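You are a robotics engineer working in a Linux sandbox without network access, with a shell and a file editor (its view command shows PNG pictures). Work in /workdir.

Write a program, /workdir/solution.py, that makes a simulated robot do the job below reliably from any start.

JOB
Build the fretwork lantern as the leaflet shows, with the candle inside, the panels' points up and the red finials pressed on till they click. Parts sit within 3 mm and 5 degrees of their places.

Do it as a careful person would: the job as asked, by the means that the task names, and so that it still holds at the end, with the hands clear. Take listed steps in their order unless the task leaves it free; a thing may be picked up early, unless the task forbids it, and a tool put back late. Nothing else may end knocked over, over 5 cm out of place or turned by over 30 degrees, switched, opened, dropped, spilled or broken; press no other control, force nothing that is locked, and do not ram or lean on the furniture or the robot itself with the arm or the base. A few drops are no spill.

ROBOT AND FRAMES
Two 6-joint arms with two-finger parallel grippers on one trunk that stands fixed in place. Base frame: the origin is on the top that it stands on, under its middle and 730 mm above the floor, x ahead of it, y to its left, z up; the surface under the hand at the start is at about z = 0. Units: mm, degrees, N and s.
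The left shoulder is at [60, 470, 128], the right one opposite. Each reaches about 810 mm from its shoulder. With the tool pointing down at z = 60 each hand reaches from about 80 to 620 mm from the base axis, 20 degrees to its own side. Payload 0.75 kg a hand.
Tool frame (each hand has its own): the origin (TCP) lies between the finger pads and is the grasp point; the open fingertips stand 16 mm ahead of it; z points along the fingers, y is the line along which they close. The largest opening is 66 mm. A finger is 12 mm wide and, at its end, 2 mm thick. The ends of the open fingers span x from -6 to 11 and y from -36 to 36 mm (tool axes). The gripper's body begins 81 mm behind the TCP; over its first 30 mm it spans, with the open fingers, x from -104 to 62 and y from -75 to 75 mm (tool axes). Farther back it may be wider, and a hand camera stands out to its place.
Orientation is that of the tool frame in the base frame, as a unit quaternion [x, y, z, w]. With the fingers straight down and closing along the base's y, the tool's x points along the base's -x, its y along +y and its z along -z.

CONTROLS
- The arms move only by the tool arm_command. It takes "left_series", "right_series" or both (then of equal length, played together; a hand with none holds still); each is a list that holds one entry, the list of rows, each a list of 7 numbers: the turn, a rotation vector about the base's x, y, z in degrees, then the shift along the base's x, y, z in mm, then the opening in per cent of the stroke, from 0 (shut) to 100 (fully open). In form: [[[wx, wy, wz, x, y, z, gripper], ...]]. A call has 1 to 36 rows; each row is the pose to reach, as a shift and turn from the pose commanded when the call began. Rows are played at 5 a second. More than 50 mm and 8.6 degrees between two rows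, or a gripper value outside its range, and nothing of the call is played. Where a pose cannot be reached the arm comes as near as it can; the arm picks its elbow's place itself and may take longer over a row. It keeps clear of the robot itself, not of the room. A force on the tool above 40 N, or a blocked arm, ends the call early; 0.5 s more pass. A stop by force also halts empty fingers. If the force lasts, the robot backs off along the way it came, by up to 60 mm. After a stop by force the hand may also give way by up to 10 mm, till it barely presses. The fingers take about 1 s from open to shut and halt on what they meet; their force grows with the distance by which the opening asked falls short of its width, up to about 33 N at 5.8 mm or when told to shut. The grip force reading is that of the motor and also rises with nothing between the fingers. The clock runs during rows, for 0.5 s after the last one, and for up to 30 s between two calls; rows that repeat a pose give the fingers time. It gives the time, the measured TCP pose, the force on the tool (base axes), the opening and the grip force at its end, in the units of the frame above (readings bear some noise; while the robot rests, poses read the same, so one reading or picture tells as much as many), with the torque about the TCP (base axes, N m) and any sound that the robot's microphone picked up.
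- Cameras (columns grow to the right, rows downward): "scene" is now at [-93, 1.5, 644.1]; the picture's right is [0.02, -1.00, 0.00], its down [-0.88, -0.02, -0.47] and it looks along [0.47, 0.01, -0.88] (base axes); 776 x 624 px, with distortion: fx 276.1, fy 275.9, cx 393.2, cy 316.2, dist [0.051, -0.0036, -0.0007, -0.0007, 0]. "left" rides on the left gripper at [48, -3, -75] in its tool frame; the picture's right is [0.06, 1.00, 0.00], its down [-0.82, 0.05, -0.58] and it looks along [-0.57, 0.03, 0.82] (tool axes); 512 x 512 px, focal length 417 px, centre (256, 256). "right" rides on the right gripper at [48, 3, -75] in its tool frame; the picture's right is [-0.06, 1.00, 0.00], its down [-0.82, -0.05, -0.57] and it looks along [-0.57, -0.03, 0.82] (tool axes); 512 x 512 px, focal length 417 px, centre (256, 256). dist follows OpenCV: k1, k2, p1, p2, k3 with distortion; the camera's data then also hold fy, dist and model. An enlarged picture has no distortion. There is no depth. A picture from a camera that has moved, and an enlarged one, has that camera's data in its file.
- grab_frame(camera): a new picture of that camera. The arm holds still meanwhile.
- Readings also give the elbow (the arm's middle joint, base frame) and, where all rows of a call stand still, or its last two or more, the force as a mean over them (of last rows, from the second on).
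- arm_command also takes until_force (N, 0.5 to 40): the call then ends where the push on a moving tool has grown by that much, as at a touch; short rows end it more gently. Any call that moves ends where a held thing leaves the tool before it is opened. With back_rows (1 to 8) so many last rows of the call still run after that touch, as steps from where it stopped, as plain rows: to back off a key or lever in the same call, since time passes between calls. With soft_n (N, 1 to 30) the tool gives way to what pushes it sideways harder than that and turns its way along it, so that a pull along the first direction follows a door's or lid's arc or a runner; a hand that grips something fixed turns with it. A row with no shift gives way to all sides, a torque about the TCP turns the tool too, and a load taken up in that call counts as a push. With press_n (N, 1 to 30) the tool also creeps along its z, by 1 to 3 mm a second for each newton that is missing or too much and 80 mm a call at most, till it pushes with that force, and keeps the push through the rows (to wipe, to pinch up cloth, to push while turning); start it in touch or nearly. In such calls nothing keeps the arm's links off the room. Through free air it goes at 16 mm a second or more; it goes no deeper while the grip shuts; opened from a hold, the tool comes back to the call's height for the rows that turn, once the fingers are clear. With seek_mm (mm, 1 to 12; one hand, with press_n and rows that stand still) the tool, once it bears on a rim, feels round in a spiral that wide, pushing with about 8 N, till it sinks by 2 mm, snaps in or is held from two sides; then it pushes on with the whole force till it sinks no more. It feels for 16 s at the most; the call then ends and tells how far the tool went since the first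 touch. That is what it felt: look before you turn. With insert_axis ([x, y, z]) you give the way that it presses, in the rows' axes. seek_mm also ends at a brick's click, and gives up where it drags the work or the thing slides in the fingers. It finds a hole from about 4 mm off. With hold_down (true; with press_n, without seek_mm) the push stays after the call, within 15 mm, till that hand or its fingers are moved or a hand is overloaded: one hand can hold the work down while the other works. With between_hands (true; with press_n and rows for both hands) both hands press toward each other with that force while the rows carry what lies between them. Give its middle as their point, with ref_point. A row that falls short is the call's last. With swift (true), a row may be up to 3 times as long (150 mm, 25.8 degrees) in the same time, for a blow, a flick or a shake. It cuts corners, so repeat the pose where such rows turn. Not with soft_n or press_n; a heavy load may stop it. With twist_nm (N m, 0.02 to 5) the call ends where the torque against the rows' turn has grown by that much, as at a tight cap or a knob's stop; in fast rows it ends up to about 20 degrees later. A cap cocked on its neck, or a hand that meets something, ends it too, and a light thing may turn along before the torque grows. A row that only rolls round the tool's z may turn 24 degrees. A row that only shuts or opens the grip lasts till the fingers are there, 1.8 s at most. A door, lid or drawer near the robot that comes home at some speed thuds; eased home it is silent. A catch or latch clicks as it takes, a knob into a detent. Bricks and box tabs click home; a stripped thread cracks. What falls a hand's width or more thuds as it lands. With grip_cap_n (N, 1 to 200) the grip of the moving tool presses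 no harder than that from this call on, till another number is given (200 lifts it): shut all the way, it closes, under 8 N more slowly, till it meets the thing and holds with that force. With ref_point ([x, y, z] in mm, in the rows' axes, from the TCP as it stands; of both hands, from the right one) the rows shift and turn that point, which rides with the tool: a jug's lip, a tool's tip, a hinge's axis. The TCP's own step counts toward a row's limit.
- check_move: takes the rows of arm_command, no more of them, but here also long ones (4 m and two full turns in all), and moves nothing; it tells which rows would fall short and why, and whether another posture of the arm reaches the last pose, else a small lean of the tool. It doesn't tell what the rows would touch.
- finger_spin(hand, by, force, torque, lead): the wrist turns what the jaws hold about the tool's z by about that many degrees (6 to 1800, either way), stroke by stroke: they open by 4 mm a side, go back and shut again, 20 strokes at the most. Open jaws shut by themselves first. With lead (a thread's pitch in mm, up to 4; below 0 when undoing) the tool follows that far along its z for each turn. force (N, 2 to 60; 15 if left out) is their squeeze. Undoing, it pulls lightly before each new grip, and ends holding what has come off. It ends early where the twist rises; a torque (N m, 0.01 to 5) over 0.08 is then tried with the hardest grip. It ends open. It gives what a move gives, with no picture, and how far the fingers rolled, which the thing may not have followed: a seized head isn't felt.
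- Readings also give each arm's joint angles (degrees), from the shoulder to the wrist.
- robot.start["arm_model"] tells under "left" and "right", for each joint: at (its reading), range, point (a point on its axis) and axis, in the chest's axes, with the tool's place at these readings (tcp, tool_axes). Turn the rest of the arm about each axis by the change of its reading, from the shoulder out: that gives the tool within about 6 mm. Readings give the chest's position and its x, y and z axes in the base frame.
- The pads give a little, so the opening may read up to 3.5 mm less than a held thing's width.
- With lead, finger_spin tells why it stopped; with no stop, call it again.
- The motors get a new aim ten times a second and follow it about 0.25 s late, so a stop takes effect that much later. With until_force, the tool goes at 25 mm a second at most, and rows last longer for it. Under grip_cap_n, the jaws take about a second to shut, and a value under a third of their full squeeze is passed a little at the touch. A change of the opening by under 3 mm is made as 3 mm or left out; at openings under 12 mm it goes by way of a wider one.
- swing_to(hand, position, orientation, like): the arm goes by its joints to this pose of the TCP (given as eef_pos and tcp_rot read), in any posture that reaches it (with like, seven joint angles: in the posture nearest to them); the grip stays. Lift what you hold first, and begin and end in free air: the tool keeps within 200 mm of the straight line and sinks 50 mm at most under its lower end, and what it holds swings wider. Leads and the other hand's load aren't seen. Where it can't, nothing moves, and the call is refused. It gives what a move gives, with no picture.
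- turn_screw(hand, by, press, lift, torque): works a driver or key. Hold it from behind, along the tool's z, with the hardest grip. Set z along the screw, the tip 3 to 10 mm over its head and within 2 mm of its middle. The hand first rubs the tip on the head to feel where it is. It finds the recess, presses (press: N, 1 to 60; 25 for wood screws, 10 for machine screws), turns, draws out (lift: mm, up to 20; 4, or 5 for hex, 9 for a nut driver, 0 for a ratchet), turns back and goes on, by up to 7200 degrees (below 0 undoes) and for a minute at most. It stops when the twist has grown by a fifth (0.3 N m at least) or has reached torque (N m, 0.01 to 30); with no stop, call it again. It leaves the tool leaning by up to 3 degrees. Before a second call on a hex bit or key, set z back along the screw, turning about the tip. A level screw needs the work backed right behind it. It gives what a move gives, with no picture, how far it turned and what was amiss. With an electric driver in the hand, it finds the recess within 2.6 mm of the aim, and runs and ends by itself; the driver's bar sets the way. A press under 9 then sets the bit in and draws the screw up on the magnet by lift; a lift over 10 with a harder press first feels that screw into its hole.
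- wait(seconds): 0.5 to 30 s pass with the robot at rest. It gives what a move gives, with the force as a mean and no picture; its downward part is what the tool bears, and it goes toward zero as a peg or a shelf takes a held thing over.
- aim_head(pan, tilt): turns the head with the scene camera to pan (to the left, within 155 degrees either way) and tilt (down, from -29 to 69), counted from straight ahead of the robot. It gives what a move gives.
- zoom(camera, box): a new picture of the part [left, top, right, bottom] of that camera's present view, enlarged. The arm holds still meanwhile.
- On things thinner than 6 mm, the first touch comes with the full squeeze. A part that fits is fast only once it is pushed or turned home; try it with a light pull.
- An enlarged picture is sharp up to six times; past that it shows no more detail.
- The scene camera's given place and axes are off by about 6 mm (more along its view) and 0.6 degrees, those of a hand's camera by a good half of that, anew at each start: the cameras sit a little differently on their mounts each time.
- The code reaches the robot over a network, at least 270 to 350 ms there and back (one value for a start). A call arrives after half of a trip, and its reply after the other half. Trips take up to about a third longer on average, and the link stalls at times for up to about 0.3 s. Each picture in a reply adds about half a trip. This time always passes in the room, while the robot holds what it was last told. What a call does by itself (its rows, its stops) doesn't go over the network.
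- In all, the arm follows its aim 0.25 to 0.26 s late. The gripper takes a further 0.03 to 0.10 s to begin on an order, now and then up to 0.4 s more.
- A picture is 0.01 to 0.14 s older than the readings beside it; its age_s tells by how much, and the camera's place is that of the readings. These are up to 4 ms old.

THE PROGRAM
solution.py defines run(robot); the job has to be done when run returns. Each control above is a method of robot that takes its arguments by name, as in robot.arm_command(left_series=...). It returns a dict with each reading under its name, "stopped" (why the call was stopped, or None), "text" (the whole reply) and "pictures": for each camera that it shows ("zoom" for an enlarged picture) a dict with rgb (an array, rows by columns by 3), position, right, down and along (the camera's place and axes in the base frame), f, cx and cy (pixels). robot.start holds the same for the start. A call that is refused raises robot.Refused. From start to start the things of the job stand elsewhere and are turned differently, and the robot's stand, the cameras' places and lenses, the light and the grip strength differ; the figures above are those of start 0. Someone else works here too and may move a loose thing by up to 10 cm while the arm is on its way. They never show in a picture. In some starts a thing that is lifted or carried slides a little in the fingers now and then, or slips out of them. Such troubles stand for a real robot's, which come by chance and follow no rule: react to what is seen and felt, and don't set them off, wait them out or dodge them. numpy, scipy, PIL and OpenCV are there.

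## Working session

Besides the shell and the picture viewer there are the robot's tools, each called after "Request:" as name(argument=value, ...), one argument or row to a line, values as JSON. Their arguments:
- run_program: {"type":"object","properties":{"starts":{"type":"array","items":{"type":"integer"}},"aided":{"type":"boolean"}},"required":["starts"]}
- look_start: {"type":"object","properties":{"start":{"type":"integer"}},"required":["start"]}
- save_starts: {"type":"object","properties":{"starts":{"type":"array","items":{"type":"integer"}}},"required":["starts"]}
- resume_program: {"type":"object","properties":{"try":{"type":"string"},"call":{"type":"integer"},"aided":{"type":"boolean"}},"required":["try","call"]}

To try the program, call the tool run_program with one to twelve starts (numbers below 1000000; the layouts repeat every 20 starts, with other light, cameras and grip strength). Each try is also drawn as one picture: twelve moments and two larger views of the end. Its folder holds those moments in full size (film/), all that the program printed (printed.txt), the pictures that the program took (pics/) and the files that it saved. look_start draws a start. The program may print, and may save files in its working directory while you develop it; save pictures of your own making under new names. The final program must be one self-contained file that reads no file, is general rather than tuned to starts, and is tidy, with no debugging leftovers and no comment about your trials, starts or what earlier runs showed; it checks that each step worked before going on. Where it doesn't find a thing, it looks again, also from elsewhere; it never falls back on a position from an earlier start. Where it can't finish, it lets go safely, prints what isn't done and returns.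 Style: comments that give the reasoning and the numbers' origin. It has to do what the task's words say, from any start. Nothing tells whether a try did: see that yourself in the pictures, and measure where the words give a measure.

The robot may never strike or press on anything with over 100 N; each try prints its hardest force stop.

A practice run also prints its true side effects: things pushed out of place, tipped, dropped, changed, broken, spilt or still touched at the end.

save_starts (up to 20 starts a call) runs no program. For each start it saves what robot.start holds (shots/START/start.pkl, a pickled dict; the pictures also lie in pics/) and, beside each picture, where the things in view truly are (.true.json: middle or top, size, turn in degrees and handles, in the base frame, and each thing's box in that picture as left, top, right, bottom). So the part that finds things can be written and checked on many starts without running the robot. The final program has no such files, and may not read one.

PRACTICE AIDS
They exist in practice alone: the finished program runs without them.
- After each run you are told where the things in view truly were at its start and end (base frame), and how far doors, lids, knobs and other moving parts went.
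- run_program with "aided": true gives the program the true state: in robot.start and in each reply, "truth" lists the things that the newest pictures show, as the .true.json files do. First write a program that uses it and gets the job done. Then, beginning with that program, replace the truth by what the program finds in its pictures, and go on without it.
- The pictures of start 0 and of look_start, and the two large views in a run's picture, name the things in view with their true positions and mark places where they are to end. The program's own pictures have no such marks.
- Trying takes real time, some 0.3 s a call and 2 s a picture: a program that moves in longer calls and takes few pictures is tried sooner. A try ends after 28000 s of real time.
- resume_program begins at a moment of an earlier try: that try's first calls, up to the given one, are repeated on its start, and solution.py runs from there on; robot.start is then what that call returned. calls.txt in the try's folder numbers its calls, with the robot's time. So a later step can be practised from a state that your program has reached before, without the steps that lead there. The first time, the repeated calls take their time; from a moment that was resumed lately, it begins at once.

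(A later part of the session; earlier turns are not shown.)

View /workdir/runs/075_start5003/film.png

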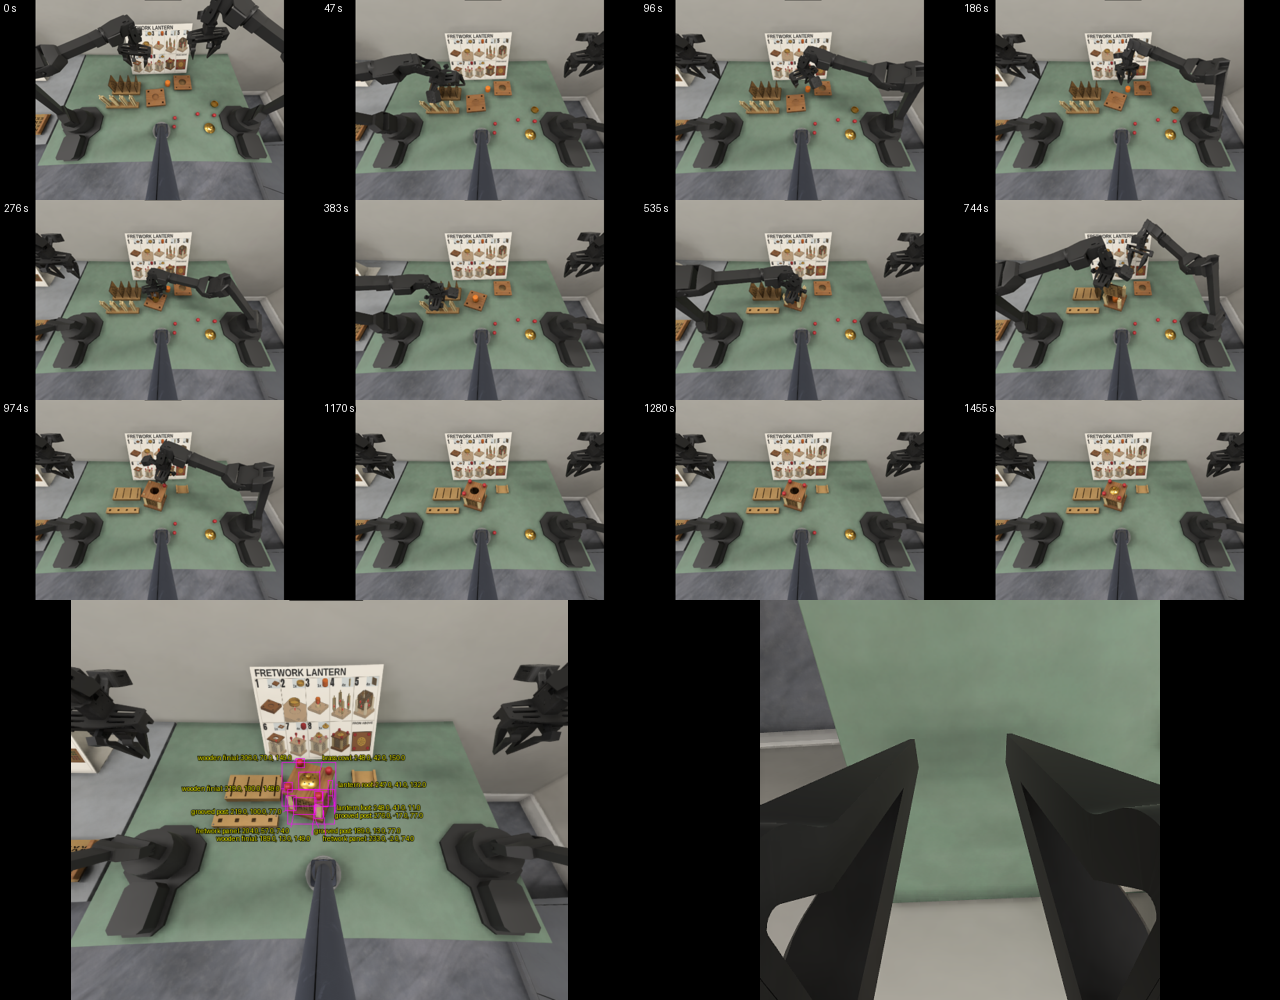

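```bash
cd /workdir && sed -n 520,691p runs/075_start5003/calls.txt | cut -c1-200; ls src; grep -n "out of reach\|was stopped" src/*.py
```

```text
520 1120.9 s arm_command
521 1125.7 s arm_command
522 1133.8 s arm_command
523 1135.0 s arm_command
524 1135.2 s grab_frame
525 1137.6 s arm_command
526 1140.3 s arm_command
527 1142.1 s arm_command
528 1143.9 s arm_command
529 1144.9 s arm_command
530 1146.1 s arm_command
531 1147.3 s arm_command
532 1150.1 s arm_command
533 1151.3 s arm_command
534 1152.3 s arm_command
535 1153.5 s arm_command
536 1154.7 s arm_command
537 1157.5 s arm_command
538 1159.9 s arm_command
539 1160.9 s swing_to
540 1168.9 s arm_command
541 1170.1 s arm_command
542 1170.4 s grab_frame
543 1170.8 s zoom
544 1171.3 s zoom
545 1171.8 s zoom
546 1172.2 s zoom
547 1172.7 s zoom
548 1173.1 s zoom
549 1181.8 s arm_command
550 1183.2 s arm_command
551 1183.5 s grab_frame
552 1185.9 s arm_command
553 1188.5 s arm_command
554 1190.3 s arm_command
555 1192.1 s arm_command
556 1193.1 s arm_command
557 1194.3 s arm_command
558 1195.5 s arm_command
559 1198.2 s arm_command
560 1199.3 s swing_to
561 1207.3 s arm_command
562 1208.7 s arm_command
563 1209.0 s grab_frame
564 1209.4 s zoom
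565 1209.9 s zoom
566 1210.3 s zoom
567 1210.8 s zoom
568 1211.3 s zoom
569 1211.7 s zoom
570 1221.4 s arm_command
571 1222.4 s arm_command
572 1222.7 s grab_frame
573 1224.9 s arm_command
574 1227.5 s arm_command
575 1229.3 s arm_command
576 1230.3 s arm_command
577 1231.5 s arm_command
578 1232.6 s arm_command
579 1235.4 s arm_command
580 1236.4 s swing_to
581 1244.5 s arm_command
582 1245.5 s arm_command
583 1245.8 s grab_frame
584 1246.2 s zoom
585 1246.7 s zoom
586 1247.1 s zoom
587 1247.6 s zoom
588 1248.1 s zoom
589 1248.5 s zoom
590 1258.4 s arm_command
591 1259.6 s arm_command
592 1259.9 s grab_frame
593 1262.3 s arm_command
594 1264.1 s arm_command
595 1265.3 s arm_command
596 1266.5 s arm_command
597 1269.3 s arm_command
598 1270.3 s swing_to
599 1278.3 s arm_command
600 1279.5 s arm_command
601 1279.8 s grab_frame
602 1280.3 s zoom
603 1280.7 s zoom
604 1281.2 s zoom
605 1281.7 s zoom
606 1282.1 s zoom
607 1282.6 s zoom
608 1292.4 s arm_command
609 1293.6 s arm_command
610 1293.9 s grab_frame
611 1296.3 s arm_command
612 1298.8 s arm_command
613 1300.7 s arm_command
614 1301.7 s arm_command
615 1302.8 s arm_command
616 1304.0 s arm_command
617 1306.8 s arm_command
618 1307.8 s swing_to
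619 1315.8 s arm_command
620 1317.0 s arm_command
621 1317.3 s grab_frame
622 1317.8 s zoom
623 1318.2 s zoom
624 1318.7 s zoom
625 1319.2 s zoom
626 1319.6 s zoom
627 1320.1 s zoom
628 1330.1 s arm_command
629 1331.5 s arm_command
630 1331.8 s grab_frame
631 1334.2 s arm_command
632 1336.8 s arm_command
633 1338.0 s arm_command
634 1340.8 s arm_command
635 1341.1 s grab_frame
636 1346.7 s arm_command
637 1347.0 s grab_frame
638 1347.5 s zoom
639 1350.3 s arm_command
640 1352.1 s arm_command
641 1353.9 s arm_command
642 1356.7 s arm_command
643 1357.0 s grab_frame
644 1357.5 s zoom
645 1360.3 s arm_command
646 1360.6 s grab_frame
647 1361.1 s zoom
648 1363.9 s arm_command
649 1365.8 s arm_command
650 1367.8 s arm_command
651 1370.2 s arm_command
652 1372.8 s arm_command
653 1373.1 s grab_frame
654 1373.5 s zoom
655 1376.7 s arm_command
656 1377.9 s arm_command
657 1380.7 s arm_command
658 1381.0 s grab_frame
659 1381.4 s zoom
660 1389.7 s arm_command
661 1391.8 s arm_command
662 1393.8 s arm_command
663 1395.7 s arm_command
664 1397.5 s arm_command
665 1399.6 s arm_command
666 1402.0 s arm_command
667 1404.6 s arm_command
668 1407.0 s arm_command
669 1409.2 s arm_command
670 1414.1 s arm_command
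671 1414.4 s grab_frame
672 1416.9 s arm_command
673 1419.5 s arm_command
674 1420.7 s arm_command
675 1422.9 s arm_command
676 1423.2 s grab_frame
677 1430.1 s arm_command
678 1430.5 s grab_frame
679 1430.9 s zoom
680 1433.5 s arm_command
681 1435.4 s arm_command
682 1437.2 s arm_command
683 1440.2 s arm_command
684 1440.5 s grab_frame
685 1441.0 s zoom
686 1444.2 s arm_command
687 1445.4 s arm_command
688 1448.2 s arm_command
689 1448.5 s grab_frame
690 1448.9 s zoom
691 1455.0 s arm_command
a_geom.py
b_shape.py
c_parts.py
d_fit.py
e_arm.py
f_calib.py
g_survey.py
h_plan.py
i_cell.py
j_job.py
src/e_arm.py:197:            if self.reply["stopped"] or "out of reach" in self.reply["text"]:
src/e_arm.py:199:                raise Trouble(f"the {self.name} arm was stopped: {self.reply['stopped'] or 'out of reach'}")
src/j_job.py:549:    # -- parts out of reach --
src/j_job.py:584:        """Borrows a post from the lantern, draws a part that is out of reach nearer with it, and puts it back."""
src/j_job.py:591:            raise Trouble(f"the {thing.kind.name} is still out of reach")
```

View /tmp/ends.png

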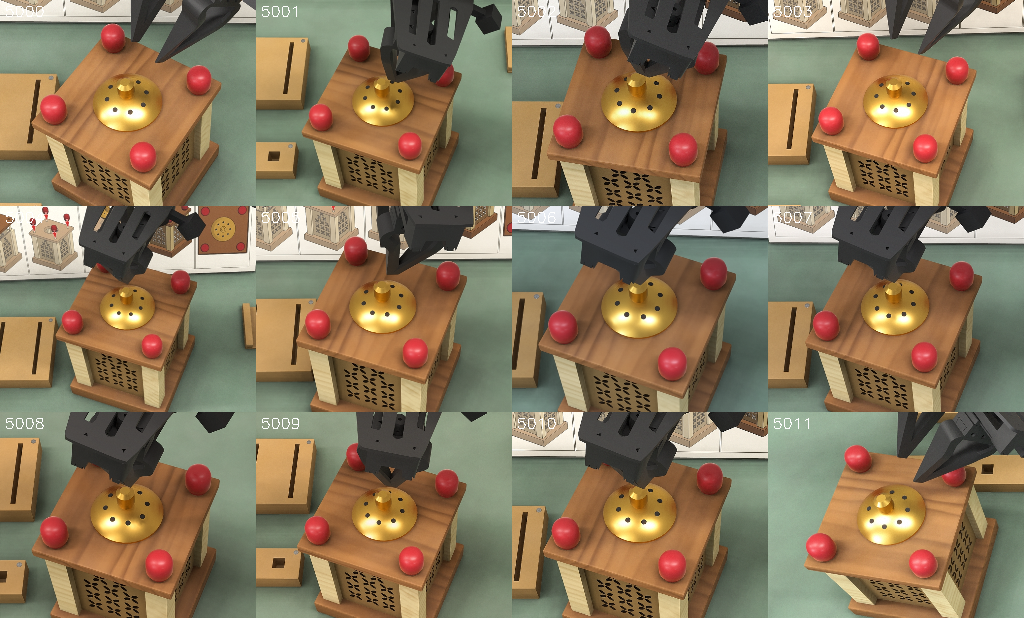

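```bash
cd /workdir && sed -n 95,330p src/e_arm.py
```

```text
        return shifted(self.forward(q + self.errors[:6]), self.errors[12:])

    def camera_at(self, q, errors=None):
        errors = self.errors if errors is None else errors
        return shifted(self.forward(q + errors[:6]), errors[12:]) @ nudged(self.mount, errors[6:12])

    def readings(self, T):
        """The readings at which the tool truly is at T."""
        return self.backward(shifted(T, -self.errors[12:])) - self.errors[:6]

    def allows(self, q, margin):
        return ((q > self.LOW + margin) & (q < self.HIGH - margin)).all(axis=-1)

    def joints_for(self, T, margin=0.0):
        q = self.readings(T)
        return q if self.allows(q, margin) else None

    @property
    def tool(self):
        return self.tool_at(self.q)

    @property
    def carried(self):
        """The pose of the thing in the fingers."""
        return self.tool @ self.hold

    @property
    def pressure(self):
        """How hard the tool bears down on something, in N."""
        return self.reply[self.name + "_wrist_force"][2]

    @property
    def by_mast(self):
        """Whether the tool is where the robot keeps it from rising, for the sake of its own body, as check_move tells.
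        The way back along the fingers stays open."""
        return norm(self.tool[:2, 3]) < 110 and self.tool[2, 3] < 80

    def solids(self, q=None):
        """The hand and the forearm, as they are or at other readings."""
        q = self.q if q is None else q
        (elbow, wrist, _), tool = self.links(q + self.errors[:6]), self.tool_at(q)
        forearm = Solid([end + corner for end in (elbow, wrist) for corner in itertools.product((-40, 40), repeat=3)])
        return [(forearm, frame())] + [(piece, tool) for piece in HAND_BODY] + fingers(tool, self.opening)

    def load_solids(self):
        return self.load.kind.shape.placed(self.carried) if self.load else []

    def view_at(self, q):
        """What the camera has in its picture at these readings."""
        self.lens.pose = self.camera_at(q)
        return self.lens

    def viewpoints(self, points, near, far):
        """Random postures from which the camera has one of the points in its picture, above the fingers."""
        poses = []
        for point in RANDOM.choice(points, 1200):
            R = pointing(RANDOM.uniform(-180, 180), RANDOM.uniform(-25, 45), RANDOM.uniform(-25, 25))
            sight = unit([RANDOM.uniform(-0.15, 0.15), -0.3, 1.0]) * RANDOM.uniform(near, far)
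            poses.append(frame(point - R @ apply(self.mount, sight), R))
        q = self.readings(np.array(poses))
        return q[self.allows(q, 3.0)]

    # -- readings --
    def _read(self, reply):
        """The joints' readings are rounded to 0.1 degrees, which is a millimetre at the tool,
        so the three large joints are taken from the tool's position."""
        self.reply = reply
        q = np.delete(np.array(reply[self.name + "_joint angles"], float), 2)
        here = self.forward(q)[:3, 3]
        J = np.array([self.forward(q + 0.1 * step)[:3, 3] - here for step in np.eye(6)[:3]]).T / 0.1
        q[:3] += np.linalg.solve(J.T @ J + np.eye(3), J.T @ (reply[self.name + "_eef_pos"] - here))
        self.q = q
        self.opening = reply[self.name + "_opening"]

    def look(self, point=None):
        """A picture from the hand's camera; given a point far off, an enlarged one of the 140 mm round it."""
        if point is None:
            view = View(self.robot.grab_frame(camera=self.name)["pictures"][self.name])
        else:
            whole = self.view_at(self.q)
            times = whole.size[0] / whole.f * norm(point - whole.eye) / 280
            view = enlarged(self.robot, self.name, whole, point, max(times, 1.2))
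        view.q = self.q = self.backward(view.pose @ inv(self.mount))
        view.pose = self.camera_at(view.q)
        view.tool = self.tool_at(view.q)
        view.screens = fingers(view.tool, self.opening)
        return view

    # -- moves --
    def play(self, aims):
        """Commands these joint angles, one row each."""
        for first in range(0, len(aims), 36):
            part, start = np.array(aims[first:first + 36]), self.forward(self.aim)
            share = min(100 * self.asked / self.STROKE, 100.0)
            rows = [np.r_[np.roll(difference(self.forward(a), start), 3), share].tolist() for a in part]
            try:
                self._read(self.robot.arm_command(**{self.name + "_series": [rows]}))
            except self.robot.Refused as refusal:
                self.lose_aim()
                raise Trouble(f"the {self.name} arm refused a move: {refusal}") from None
            self.aim = part[-1].copy()
            self.snapped |= "heard:" in self.reply["text"] and "snap" in self.reply["text"]
            if self.reply["stopped"] or "out of reach" in self.reply["text"]:
                self.lose_aim()
                raise Trouble(f"the {self.name} arm was stopped: {self.reply['stopped'] or 'out of reach'}")

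    def lose_aim(self):
        """After a stop, the command lies somewhere near the arm."""
        self.aim, self.aim_known = self.q - self.droop, False

    def fix_aim(self):
        """Rows count from a command that can't be read; swing_to, in free air, sets it to a known pose."""
        if not self.aim_known:
            aim = np.clip(self.q - self.droop, self.LOW, self.HIGH)
            T = self.forward(aim)
            try:
                self._read(self.robot.swing_to(hand=self.name, position=T[:3, 3].tolist(),
                                               orientation=Rotation.from_matrix(T[:3, :3]).as_quat().tolist(),
                                               like=np.insert(aim, 2, 0).tolist()))
                self.aim, self.aim_known = aim, not self.reply["stopped"]
            except self.robot.Refused:
                pass

    def follow(self, path, free=True):
        """Takes the joints through the readings in path, each aim a dead band ahead of its joint.
        After some rows of rest the aims drop back to the middle of the bands, where the joints don't creep.
        A free move touches nothing, so its end tells of droop and bands."""
        before, path = self.q, np.array(path)
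        busy = np.abs(path - before).max(axis=0) > 0.1 * self.band
        way, aims = np.zeros(6), []
        for q, step in zip(path, np.diff(np.vstack([before, path]), axis=0)):
            way = np.where(busy & (np.abs(step) > 1e-4), np.sign(step), way)
            aims.append(q - self.droop + way * self.band)
        self.play(aims + aims[-1:] * 3 + [path[-1] - self.droop])
        if free:
            travel = min(np.abs(path[-1] - before).max() / 20, 1.0)
            for j in np.flatnonzero(way):       # a Kalman step for each joint that was sent somewhere
                P = self.doubt[j] + np.diag([0.03 + 0.6 * travel, 0.01 + 0.06 * travel]) ** 2 * self.band[j] ** 2
                H = np.array([1.0, -way[j]])
                gain = P @ H / (H @ P @ H + 0.03 ** 2 + (0.12 * self.band[j]) ** 2)
                change = gain * (self.q[j] - path[-1, j])
                self.droop[j] += change[0]
                self.band[j] = np.clip(self.band[j] + change[1], 0.06, 1.2)
                self.doubt[j] = P - np.outer(gain, H @ P)

    def between(self, a, b, pace):
        """Joint angles from a to b, easing in and out, with at most pace mm a row."""
        poses = [self.forward(a + (b - a) * t) for t in np.linspace(0, 1, 9)]
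        steps = np.array([difference(B, A) for A, B in zip(poses, poses[1:])])
        need = 8 * max(np.linalg.norm(steps[:, :3], axis=1).max() / pace,
                       np.linalg.norm(steps[:, 3:], axis=1).max() / 6.5)
        speed = np.r_[0.4, np.ones(max(int(np.ceil(need - 1)), 0)), 0.45, 0.15]
        return a + (b - a) * (np.cumsum(speed) / speed.sum())[:, None]

    def slide(self, T, pace, free=True):
        """Moves the tool along the straight line to T, at pace mm a row."""
        start = self.tool
        d = difference(T, start)
        n = int(max(1, np.ceil(norm(d[:3]) / pace), np.ceil(norm(d[3:]) / 5)))
        path = self.readings(np.array([nudged(start, d * k / n) for k in range(1, n + 1)]))
        if not self.allows(path, -1.5).all():
            raise Trouble(f"the {self.name} arm can't reach that far")
        self.follow(path, free)

    def settle(self, T, point, within, tries):
        """Brings the tool to T in small steps, till the given point of it (tool frame) is that near."""
        for _ in range(tries):
            log('      settle', apply(self.tool, point) - apply(T, point), difference(self.tool, T)[3:], self.q - self.readings(T))  # dev
            if norm(apply(self.tool, point) - apply(T, point)) < within and norm(difference(self.tool, T)[3:]) < 0.6:
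                return
            if self.pressure > 20:
                raise Trouble(f"the {self.name} hand has met something")
            self.slide(T, pace=5.0)

    def bear(self, q, point, force):
        """Presses straight down with a point of the tool that touches something at the readings q.
        Each joint is aimed beyond by what it gives under that force; a plain aim below would make the tool skid."""
        heights = [apply(self.forward(q + 0.01 * step), point)[2] for step in np.vstack([np.zeros(6), np.eye(6)])]
        levers = np.degrees((np.array(heights[1:]) - heights[0]) / 0.01) / 1000       # m
        self.follow(np.linspace(self.aim + self.droop, q - force * levers / self.STIFFNESS, 5)[1:], free=False)

    def way_back(self, T, far):
        """The way back from T along the fingers, or as nearly so as the joints allow."""
        ways = (-T[:3, 2], unit(UP - T[:3, 2]), UP)
        return next((way for way in ways if self.joints_for(shifted(T, far * way)) is not None), None)

    def draw_back(self, far):
        way = self.way_back(self.tool, far)
        if way is not None:
            self.slide(shifted(self.tool, far * way), pace=8, free=False)

    def relax(self):
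        """Takes the command back to where the arm is, so that it no longer presses."""
        self.play([self.q - self.droop] * 2)

    def grip(self, opening):
        self.asked = opening
        self.relax()
```

```bash
cd /workdir && cat src/h_plan.py; cat dev/t_run.py; cat dev/common.py | head -120; ls dev
```

```text
# ----------------------------------------------------------------------------
# Planning: which arm takes a part and how, and by what way it gets there.
# ----------------------------------------------------------------------------
class Thing:
    """A part of the kit. Once built in, it moves with the foot: seat is its pose in the foot's frame,
    and place is what that should be. home is where it was last taken from.
    It is done once it has been seen in its place, or has clicked there.
    tried are the arms and grasps with which it has been gone for where it is.
    Unless it is sure, it may rest otherwise than it seems to."""

    def __init__(self, kind, pose, rest, sure=True):
        self.kind, self.pose, self.rest, self.sure = kind, pose, rest, sure
        self.seat = self.place = self.home = None
        self.done, self.tried = False, []

    def solids(self):
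        return self.kind.shape.placed(self.pose)

    def tries(self, arm, grasp):
        return sum(other is arm and np.allclose(way, grasp) for other, way in self.tried)

    @property
    def tumbled(self):
        return tilt_of(self.pose) > 10


BACK_OFF = 45.0         # the hand looks at a part from this far back, and leaves it that way
SWEEP = np.array([8.0, 9.0, 7.5, 3.5, 4.5, 2.0])        # mm that the hand sweeps for a degree of each joint, at most
FINGER_POINTS = np.vstack([piece.surface(step) for piece, step in zip(FINGER, (4.0, 8.0))])
BODY_POINTS = np.vstack([piece.surface(11.0) for piece in HAND_BODY])
# The head's mast, which leans back, and the arms' own bases with their plates.
STAND = [(Solid(np.vstack([ring(46, 0), ring(34, 60), ring(25, 450, (-110, 0))])), frame())] + [
    (Solid(np.vstack([ring(r, z) for r, z in profile])), frame([60, y, 0]))
    for y in (470, -470) for profile in (((118, 0), (118, 14)), ((80, 0), (80, 80), (60, 170)))]


class Room:
    """Tells how much room an arm has, with its fingers at some opening and maybe a part in them."""

    def __init__(self, arm, solids, opening, load=None, hold=None):
        self.arm = arm
        self.planes = [np.c_[s.planes[:, :3] @ T[:3, :3].T, s.planes[:, 3] - s.planes[:, :3] @ T[:3, :3].T @ T[:3, 3]]
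                       for s, T in solids]
        corners = [apply(T, s.corners) for s, T in solids]
        self.low, self.high = np.array([c.min(axis=0) for c in corners]), np.array([c.max(axis=0) for c in corners])
        finger = FINGER_POINTS + (0, opening / 2, 0)
        self.points = np.vstack([finger, finger * (1, -1, 1), BODY_POINTS])
        # The fingertips are known best; farther up the hand, up to 6 mm are kept in reserve.
        self.reserve = np.clip((10 - self.points[:, 2]) / 15, 0, 6)
        if load is not None:
            self.points = np.vstack([self.points, apply(hold, load.cloud)])
            self.reserve = np.r_[self.reserve, np.zeros(len(load.cloud))]
        self.reserve = np.r_[self.reserve, np.full(8, 45.0)]        # the forearm's half thickness

    def at(self, q, enough):
        """The least gap at these readings; any gap over enough counts as enough."""
        elbow, wrist, tool = self.arm.links(q + self.arm.errors[:6])
        points = np.vstack([apply(tool, self.points), np.linspace(wrist, 0.6 * elbow + 0.4 * wrist, 8)])
        points += self.arm.errors[12:]
        gap = min(enough, (points[:, 2] - self.reserve).min())
        low, high = points - (self.reserve + enough)[:, None], points + (self.reserve + enough)[:, None]
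        for k in np.flatnonzero(((self.low < high.max(axis=0)) & (self.high > low.min(axis=0))).all(axis=1)):
            near = ((low < self.high[k]) & (high > self.low[k])).all(axis=1)
            if near.any():
                planes = self.planes[k]
                gap = min(gap, ((points[near] @ planes[:, :3].T + planes[:, 3]).max(axis=1) - self.reserve[near]).min())
        return gap

    def along(self, T, way, margin):
        """The least gap, up to 8 mm, as the tool moves from T by way; below zero where that takes a joint
        within margin of its limit."""
        path = self.arm.readings(np.array([shifted(T, way * t) for t in np.linspace(1, 0, 2 + int(norm(way) / 12))]))
        return min(self.at(q, 8.0) for q in path) if self.arm.allows(path, margin).all() else -99.0

    def way_out(self, q, margin, give, low):
        """Joint angles from q to where the arm has margin to spare: straight up, or else back along the fingers,
        as nearly as the joints allow; to stay low, also aslant to any side. A tight gap may shrink by give."""
        T, least = self.arm.tool_at(q), min(self.at(q, margin), 3.0) - give
        others = ([rot_z(a) @ (0.8, 0, 0.6) for a in TWELFTHS] if low else
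                  [-T[:3, 2], unit(UP + unit(self.arm.shoulder - T[:3, 3]))])
        for way in (UP, *others):
            path = [q]
            for far in range(10, 70 if low else 300, 10):
                gap = self.at(path[-1], margin)
                if gap >= margin:
                    return path
                path.append(np.clip(self.arm.readings(shifted(T, far * way)), Arm.LOW - 1, Arm.HIGH + 1))
                if gap < least or not np.abs(path[-1] - path[-2]).max() < 7:        # too long for a row, or too far
                    break
        return None

    def is_clear(self, a, b, margin):
        steps = int(np.abs(b - a) @ SWEEP / max(margin, 12)) + 2
        order = sorted(np.linspace(0, 1, steps + 1)[1:-1], key=lambda t: abs(t - 0.5) * 7 % 1)
        return all(self.at(a + (b - a) * t, margin) >= 0.9 * margin for t in order)

    def postures(self, a, b, margin, low):
        """Random postures round the way from a to b. In low ones the hand leans as it does at either end, or in a
        narrow pass up to 20 degrees more; and it keeps off the mast, beside which the robot would not let it rise."""
        if low:
            A, B = self.arm.tool_at(a), self.arm.tool_at(b)
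            count, most = (3000, 20) if margin < 14 else (700, 0)
            draws = RANDOM.uniform((0, -60, -10, -120, -120, 0), (1, 60, most, 120, 120, 35), (count, 6))
            poses = np.array([frame((A + t * (B - A))[:3, 3] + shift,
                                    rot_y(max(lean, 0)) @ rot_z(yaw) @ (A if t < 0.5 else B)[:3, :3])
                              for t, yaw, lean, *shift in draws])
            drawn = self.arm.readings(poses[lengths(poses[:, :2, 3]) > 120])
            return drawn[self.arm.allows(drawn, 1.0)]
        drawn = a + (b - a) * RANDOM.uniform(-0.1, 1.1, (120, 1)).clip(0, 1)
        drawn += RANDOM.normal(size=(120, 6)) * (9, 10, 12, 0, 10, 0)
        drawn[:, 1] -= RANDOM.uniform(0, 18, 120)       # the shoulder lifts the hand over things
        return np.clip(drawn, Arm.LOW + 1, Arm.HIGH - 1)

    def vias(self, a, b, margin, low):
        """Postures to pass on the way from a to b: the shortest way through a web of random ones."""
        if self.is_clear(a, b, margin):
            return [a, b]
        nodes = np.array([a, b] + [q for q in self.postures(a, b, margin, low) if self.at(q, margin + 5) >= margin + 5])
        cost = (lengths((nodes[:, None] - nodes[None]) * SWEEP) + 60.0) ** (1.5 if low else 1)     # short legs stay low
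        checked = set()
        for _ in range(1000 if low else 250):
            distance, before = dijkstra(cost, indices=1, return_predecessors=True)
            if not np.isfinite(distance[0]):
                break
            way = [0]
            while way[-1] != 1:
                way.append(before[way[-1]])
            for i, j in zip(way, way[1:]):
                if (i, j) not in checked and not self.is_clear(nodes[i], nodes[j], margin):
                    cost[i, j] = cost[j, i] = np.inf
                    break
                checked.add((i, j))
            else:
                return list(nodes[way])
        return None

    def route(self, q):
        """Rows of joint angles from where the arm is to q: up, across and down, with as much room as can be had.
        A part that stays on the table goes round the tall things, not over them: should it slip, it won't fall far."""
        ways = [(24.0, 1.0, False), (14.0, 1.0, False), (7.0, 1.0, False), (7.0, 6.0, False)]
        if self.arm.load and max(self.arm.tool[2, 3], self.arm.tool_at(q)[2, 3]) < 90:
            ways[:0] = [(24.0, 1.0, True), (14.0, 1.0, True), (10.0, 1.0, True)]
        for margin, give, low in ways:
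            up, down = self.way_out(self.arm.q, margin, give, low), self.way_out(q, margin, 1.0, low)
            vias = self.vias(up[-1], down[-1], margin, low) if up and down else None
            if vias:
                self.used = (margin, low, len(up), len(down), len(vias))  # dev
                if low and (len(vias) > 2 or margin < 24): log('   low way', *self.used)  # dev
                across = [row for a, b in zip(vias, vias[1:]) for row in self.arm.between(a, b, pace=1.4 * margin + 2)]
                return up[1:] + across + down[-2::-1]
        raise Trouble(f"the {self.arm.name} arm has no free way there")


def strain(arm, poses, rise, margin=2.0):
    """A price on tool poses near the joints' limits, where the arm is stretched or clumsy, at the pose itself
    and rise above it. Poses with the palm within 190 mm of the arm's own base are often refused."""
    prices = []
    for T in (poses, shifted(poses, rise * UP)):
        q = arm.readings(T)
        waist, _, elbow, roll, bend, spin = np.moveaxis(q, -1, 0)
        palm = lengths(T[..., :3, 3] - 80 * T[..., :3, 2] - (arm.shoulder - 28 * UP))
        # Each term is how far a comfortable value is passed, over what costs one.
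        over = [(waist - 68) / 5.5, (48 - elbow) / 13, (abs(roll) - 80) / 24.5, (30 - bend) / 12, (bend - 112) / 11,
                (abs(spin) - 140) / 17.5, (195 - palm) / 12]
        price = (np.maximum(over, 0) ** 2).sum(axis=0)
        possible = arm.allows(q, margin) & ((T[..., 2, 2] < -0.45) | (T[..., 2, 3] > 65))     # else the table is met
        prices.append(np.where(possible, price + (roll / 150) ** 2 + (spin / 250) ** 2, np.inf))
    return np.maximum(*prices)


def grasps(holds):
    """The tool's poses in a part's frame, each with its price.
    A leaning fingertip is raised so that its corner goes no lower."""
    for point, bearing, lean, price, *roll in holds:
        R, a = pointing(bearing, lean, *roll), np.radians(lean)
        yield frame(np.add(point, (4.0 * abs(np.cos(a)) + 5.5 * abs(np.sin(a))) * UP) - R @ PAD, R), price


def fingertip(lean):
    """The pose of a tool with shut fingers whose lowest point is at the origin, and that point in the tool frame."""
    R, point = pointing(0, lean), TIP + (5.5 * np.sign(lean), 0, 0)
    return frame(-R @ point, R), point


def steep_holds(kind):
    """Further holds, from the side and from below, for a part that has tumbled: all in which the fingers miss it."""
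    finger = FINGER_POINTS + (0, kind.width / 2 + 1.5, 0)
    both = np.vstack([finger, finger * (1, -1, 1)])
    holds = [((0, 0, kind.waist - 5.5), bearing, lean, 0.0) for bearing in sorted({hold[1] for hold in kind.holds})
             for lean in range(-165, 181, 15) if kind.waist and not -60 < lean < 60]
    if kind is FINIAL:          # about as long as it is thick, it can also be pinched from end to end
        holds.append(((0, 0, FINIAL_HEIGHT / 2 - 4.0), 0, 0, 2.0, 90))
    return [hold for hold, (grasp, _) in zip(holds, grasps(holds))
            if all(solid.distance(apply(inv(T) @ grasp, both)).min() > 0 for solid, T in kind.shape.solids)]


def turned(kind, poses):
    """For each pose, all those in which the part looks the same."""
    return np.array(poses)[:, None] @ np.array([frame(R=rot_z(a)) for a in kind.turns])


def handling(arms, kind, poses, rise, margin=2.0):
    """The price of having a part at each of these poses, for every arm and grasp, whatever stands round it.
    The prices at both ends of a move add up to the move's."""
    poses = turned(kind, poses)
    return np.array([strain(arm, poses @ grasp, rise, margin).min(axis=1) + price / 2
                     for arm in arms for grasp, price in grasps(kind.holds)]).T


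def best_station(room, kind, poses, grasp, rise, limit=np.inf, tight=False, held=False):
    """Of a part's poses, the one at which this grasp comes cheapest, and its price. The hand must be free there,
    and to move along its fingers and straight up by rise; coming near to what is under its tips costs nothing.
    A plan keeps some margin; a tight one uses that up. A hand that comes with the part held may also leave aslant."""
    poses = turned(kind, poses).reshape(-1, 4, 4)
    least, margin = (-3.0, 0.0) if tight else (0.3, 2.0)
    prices, best = strain(room.arm, poses @ grasp, rise, margin), (limit, None)
    for k in np.argsort(prices):
        if prices[k] >= best[0]:
            break
        gap = room.at(room.arm.readings(poses[k] @ grasp), 8.0)
        if gap > least:
            T = shifted(poses[k] @ grasp, 5 * UP)
            back = room.arm.way_back(T, BACK_OFF) if held else None
            gap = min(room.along(T, BACK_OFF * (-T[:3, 2] if back is None else back), margin / 2),
                      room.along(T, (rise - 5) * UP, margin / 2))
        if gap > least and prices[k] + (8.0 - gap) / 3 < best[0]:
            best = (prices[k] + (8.0 - gap) / 3, poses[k])
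    return best


class Plan:
    """Which arm takes a thing, which turn of it is counted from, the tool's pose in that frame, and where it goes."""

    def __init__(self, thing, arm, turn, grasp, goal, cost):
        self.thing, self.arm, self.turn, self.grasp, self.goal, self.cost = thing, arm, turn, grasp, goal, cost


def make_plan(arms, solids, thing, lift, goals, rise, holds=None, tight=False):
    """The cheapest way to take a thing, lift it, and lower it from rise to one of goals; None if there is none."""
    kind, best = thing.kind, Plan(thing, None, None, None, None, 99.0)
    rooms = [Room(arm, solids, kind.opening) for arm in arms]
    # A camera's error may put a thing a few millimetres into the table.
    start = shifted(thing.pose, max(-apply(thing.pose, kind.cloud)[:, 2].min(), 0) * UP)
    for (grasp, price), room in itertools.product(grasps(holds or kind.holds), rooms):
        price += 2.0 * thing.tries(room.arm, grasp)
        here, source = best_station(room, kind, [start], grasp, lift, best.cost - price, tight)
        if source is not None:
            there, goal = best_station(room, kind, goals, grasp, rise, best.cost - price - here)
            if goal is None and tight:      # a last resort, as the part won't sit in the fingers just as planned
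                price += 6.0
                there, goal = best_station(room, kind, goals, grasp, rise, best.cost - price - here, tight, held=True)
            if goal is not None:
                best = Plan(thing, room.arm, inv(start) @ source, grasp, goal, price + here + there)
    return best if best.arm else None
def run(robot):
    job=begin(robot,Job)
    try: job.build()
    finally:
        job.finish(); log('END cpu',time.process_time())
# ---- development helpers ----
import pickle,time,sys,os
np.set_printoptions(precision=2,suppress=True,linewidth=200)
class Counted:
    def __init__(s,robot,n=0): s.__dict__.update(r=robot,n=n,start=robot.start,Refused=robot.Refused,clock=0.)
    def __getattr__(s,k):
        def call(**a):
            s.n+=1; r=getattr(s.r,k)(**a); s.clock=r.get('clock',s.clock)
            odd=[l for l in r['text'].split('\n') if not l.startswith(('left_','right_','chest','head','clock','left joints allow','right joints allow','stops so far'))] if k not in('zoom','grab_frame') else []
            if odd or r['stopped']: log('   !',k,r['stopped'],odd)
            s.last=r
            return r
        return call
ROBOT=[None]
def log(*a):
    with open('log.txt','a') as f: print('%d %.0f'%(ROBOT[0].n,ROBOT[0].clock),*a,file=f)
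class Pk(pickle.Pickler):
    def persistent_id(s,o):
        if isinstance(o,Counted): return 'robot'
        if isinstance(o,Kind): return o.name
        if isinstance(o,Rest): return [(k.name,i) for k in KIT for i,r in enumerate(k.rests+k.leanings) if r is o][0]
        if isinstance(o,type) and o.__name__ in globals() and globals()[o.__name__] is o: return '#'+o.__name__
class Un(pickle.Unpickler):
    def persistent_load(s,i):
        K={k.name:k for k in KIT}
        return ROBOT[0] if i=='robot' else (K[i[0]].rests+K[i[0]].leanings)[i[1]] if isinstance(i,tuple) else globals()[i[1:]] if i[0]=='#' else K[i]
def checkpoint(job,name):
    with open('cp_%s.pkl'%name,'wb') as f: Pk(f).dump((ROBOT[0].n,job))
    log('checkpoint',name)
def begin(robot,cls):
    ROBOT[0]=Counted(robot)
    if robot.start['clock']>0:
        n,job=Un(open(open('/workdir/dev/resume.txt').read().strip(),'rb')).load(); ROBOT[0].n=n
        return job
    return cls(ROBOT[0])
def brief(T): return np.r_[T[:3,3],to_rotvec(T[:3,:3])].round(1).tolist()
_overview=overview
def overview(robot):
    v=_overview(robot); pickle.dump(dict(rgb=cv2.imencode('.png',v.rgb)[1],position=v.pose[:3,3],right=v.pose[:3,0],down=v.pose[:3,1],along=v.pose[:3,2],f=v.f,cx=v.centre[0]+.5,cy=v.centre[1]+.5),open('ov%d.pkl'%ROBOT[0].n,'wb')); return v
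_fit_pose=fit_pose
FITS=[]
_vi=View.__init__
def _v(self,p):
    _vi(self,p); self.n=ROBOT[0].n
View.__init__=_v
DRAW=[True]
def fit_pose(views,shape,guess,sigma,others=(),tries=1500):
    f=_fit_pose(views,shape,guess,sigma,others,tries)
    if views[0].rgb.shape[1]<1000:
        name=next((k.name for k in KIT if k.shape is shape),'lantern'); each=[]
        for v in views:
            m=Matches(v,shape,f.pose,others,np.eye(6)*1e-3)
            if not m.count: each.append('-'); continue
            hit=((np.abs(m.offset)<2*np.hypot(.55,.1*m.scale)[:,None])&(m.strength>.25)).any(axis=1)
            each.append('%d:%d/%d'%(v.n,hit.sum(),m.count))
            if not DRAW[0] or (name=='lantern' and np.ndim(sigma)==1 and sigma[2]<.1): continue
            if not hasattr(v,'drawn'): v.drawn=cv2.resize(v.rgb,None,fx=1.5,fy=1.5,interpolation=cv2.INTER_CUBIC)
            for u,h in zip(m.uv,hit): cv2.circle(v.drawn,tuple(int(x) for x in np.round(((u+.5)*1.5-.5)*16)),16,(0,255,255) if h else (255,0,255),-1,cv2.LINE_AA,4)
            os.makedirs('fit',exist_ok=True); cv2.imwrite('fit/%04d.jpg'%v.n,v.drawn[...,::-1])
        with open('fits.txt','a') as o: print(views[0].n,name,'%.2f'%f.support,*each,'moved',difference(f.pose,guess),'sd',f.sigma,file=o)
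    return f
_play=Arm.play
def _p(self,aims):
    try: _play(self,aims)
    finally:
        with open('plays.txt','a') as f: print(ROBOT[0].n,self.side,*self.aim.round(3),*self.q.round(3),*self.reply[self.name+'_wrist_force'],*self.reply[self.name+'_torque'],file=f)
Arm.play=_p
__pycache__
build.py
cal0.pkl
common.py
cp.py
crop.py
ed.py
entries.py
final_ctx11a.py
final_ctx18b.py
hands.pkl
held.pkl
kin.py
layouts.py
lg
lib0.py
lint.py
load.py
mock.py
mockall
mont.py
own.pkl
plot.py
posts.pkl
resume.txt
src_ctx10
src_ctx11a
src_ctx12
src_ctx13
src_ctx14a
src_ctx15a
src_ctx15b
src_ctx17a
src_ctx18a
src_ctx18b
src_ctx8
src_ctx9
stats.py
sum.py
t_body.py
t_det.py
t_fine.py
t_foot.py
t_hand.py
t_head.py
t_inj.py
t_jam.py
t_measure.py
t_one.py
t_ov.py
t_peek.py
t_plan.py
t_post.py
t_reach.py
t_refind.py
t_rest.py
t_run.py
t_self.py
t_shove.py
t_tiles.py
t_tumble.py
t_waist.py
```

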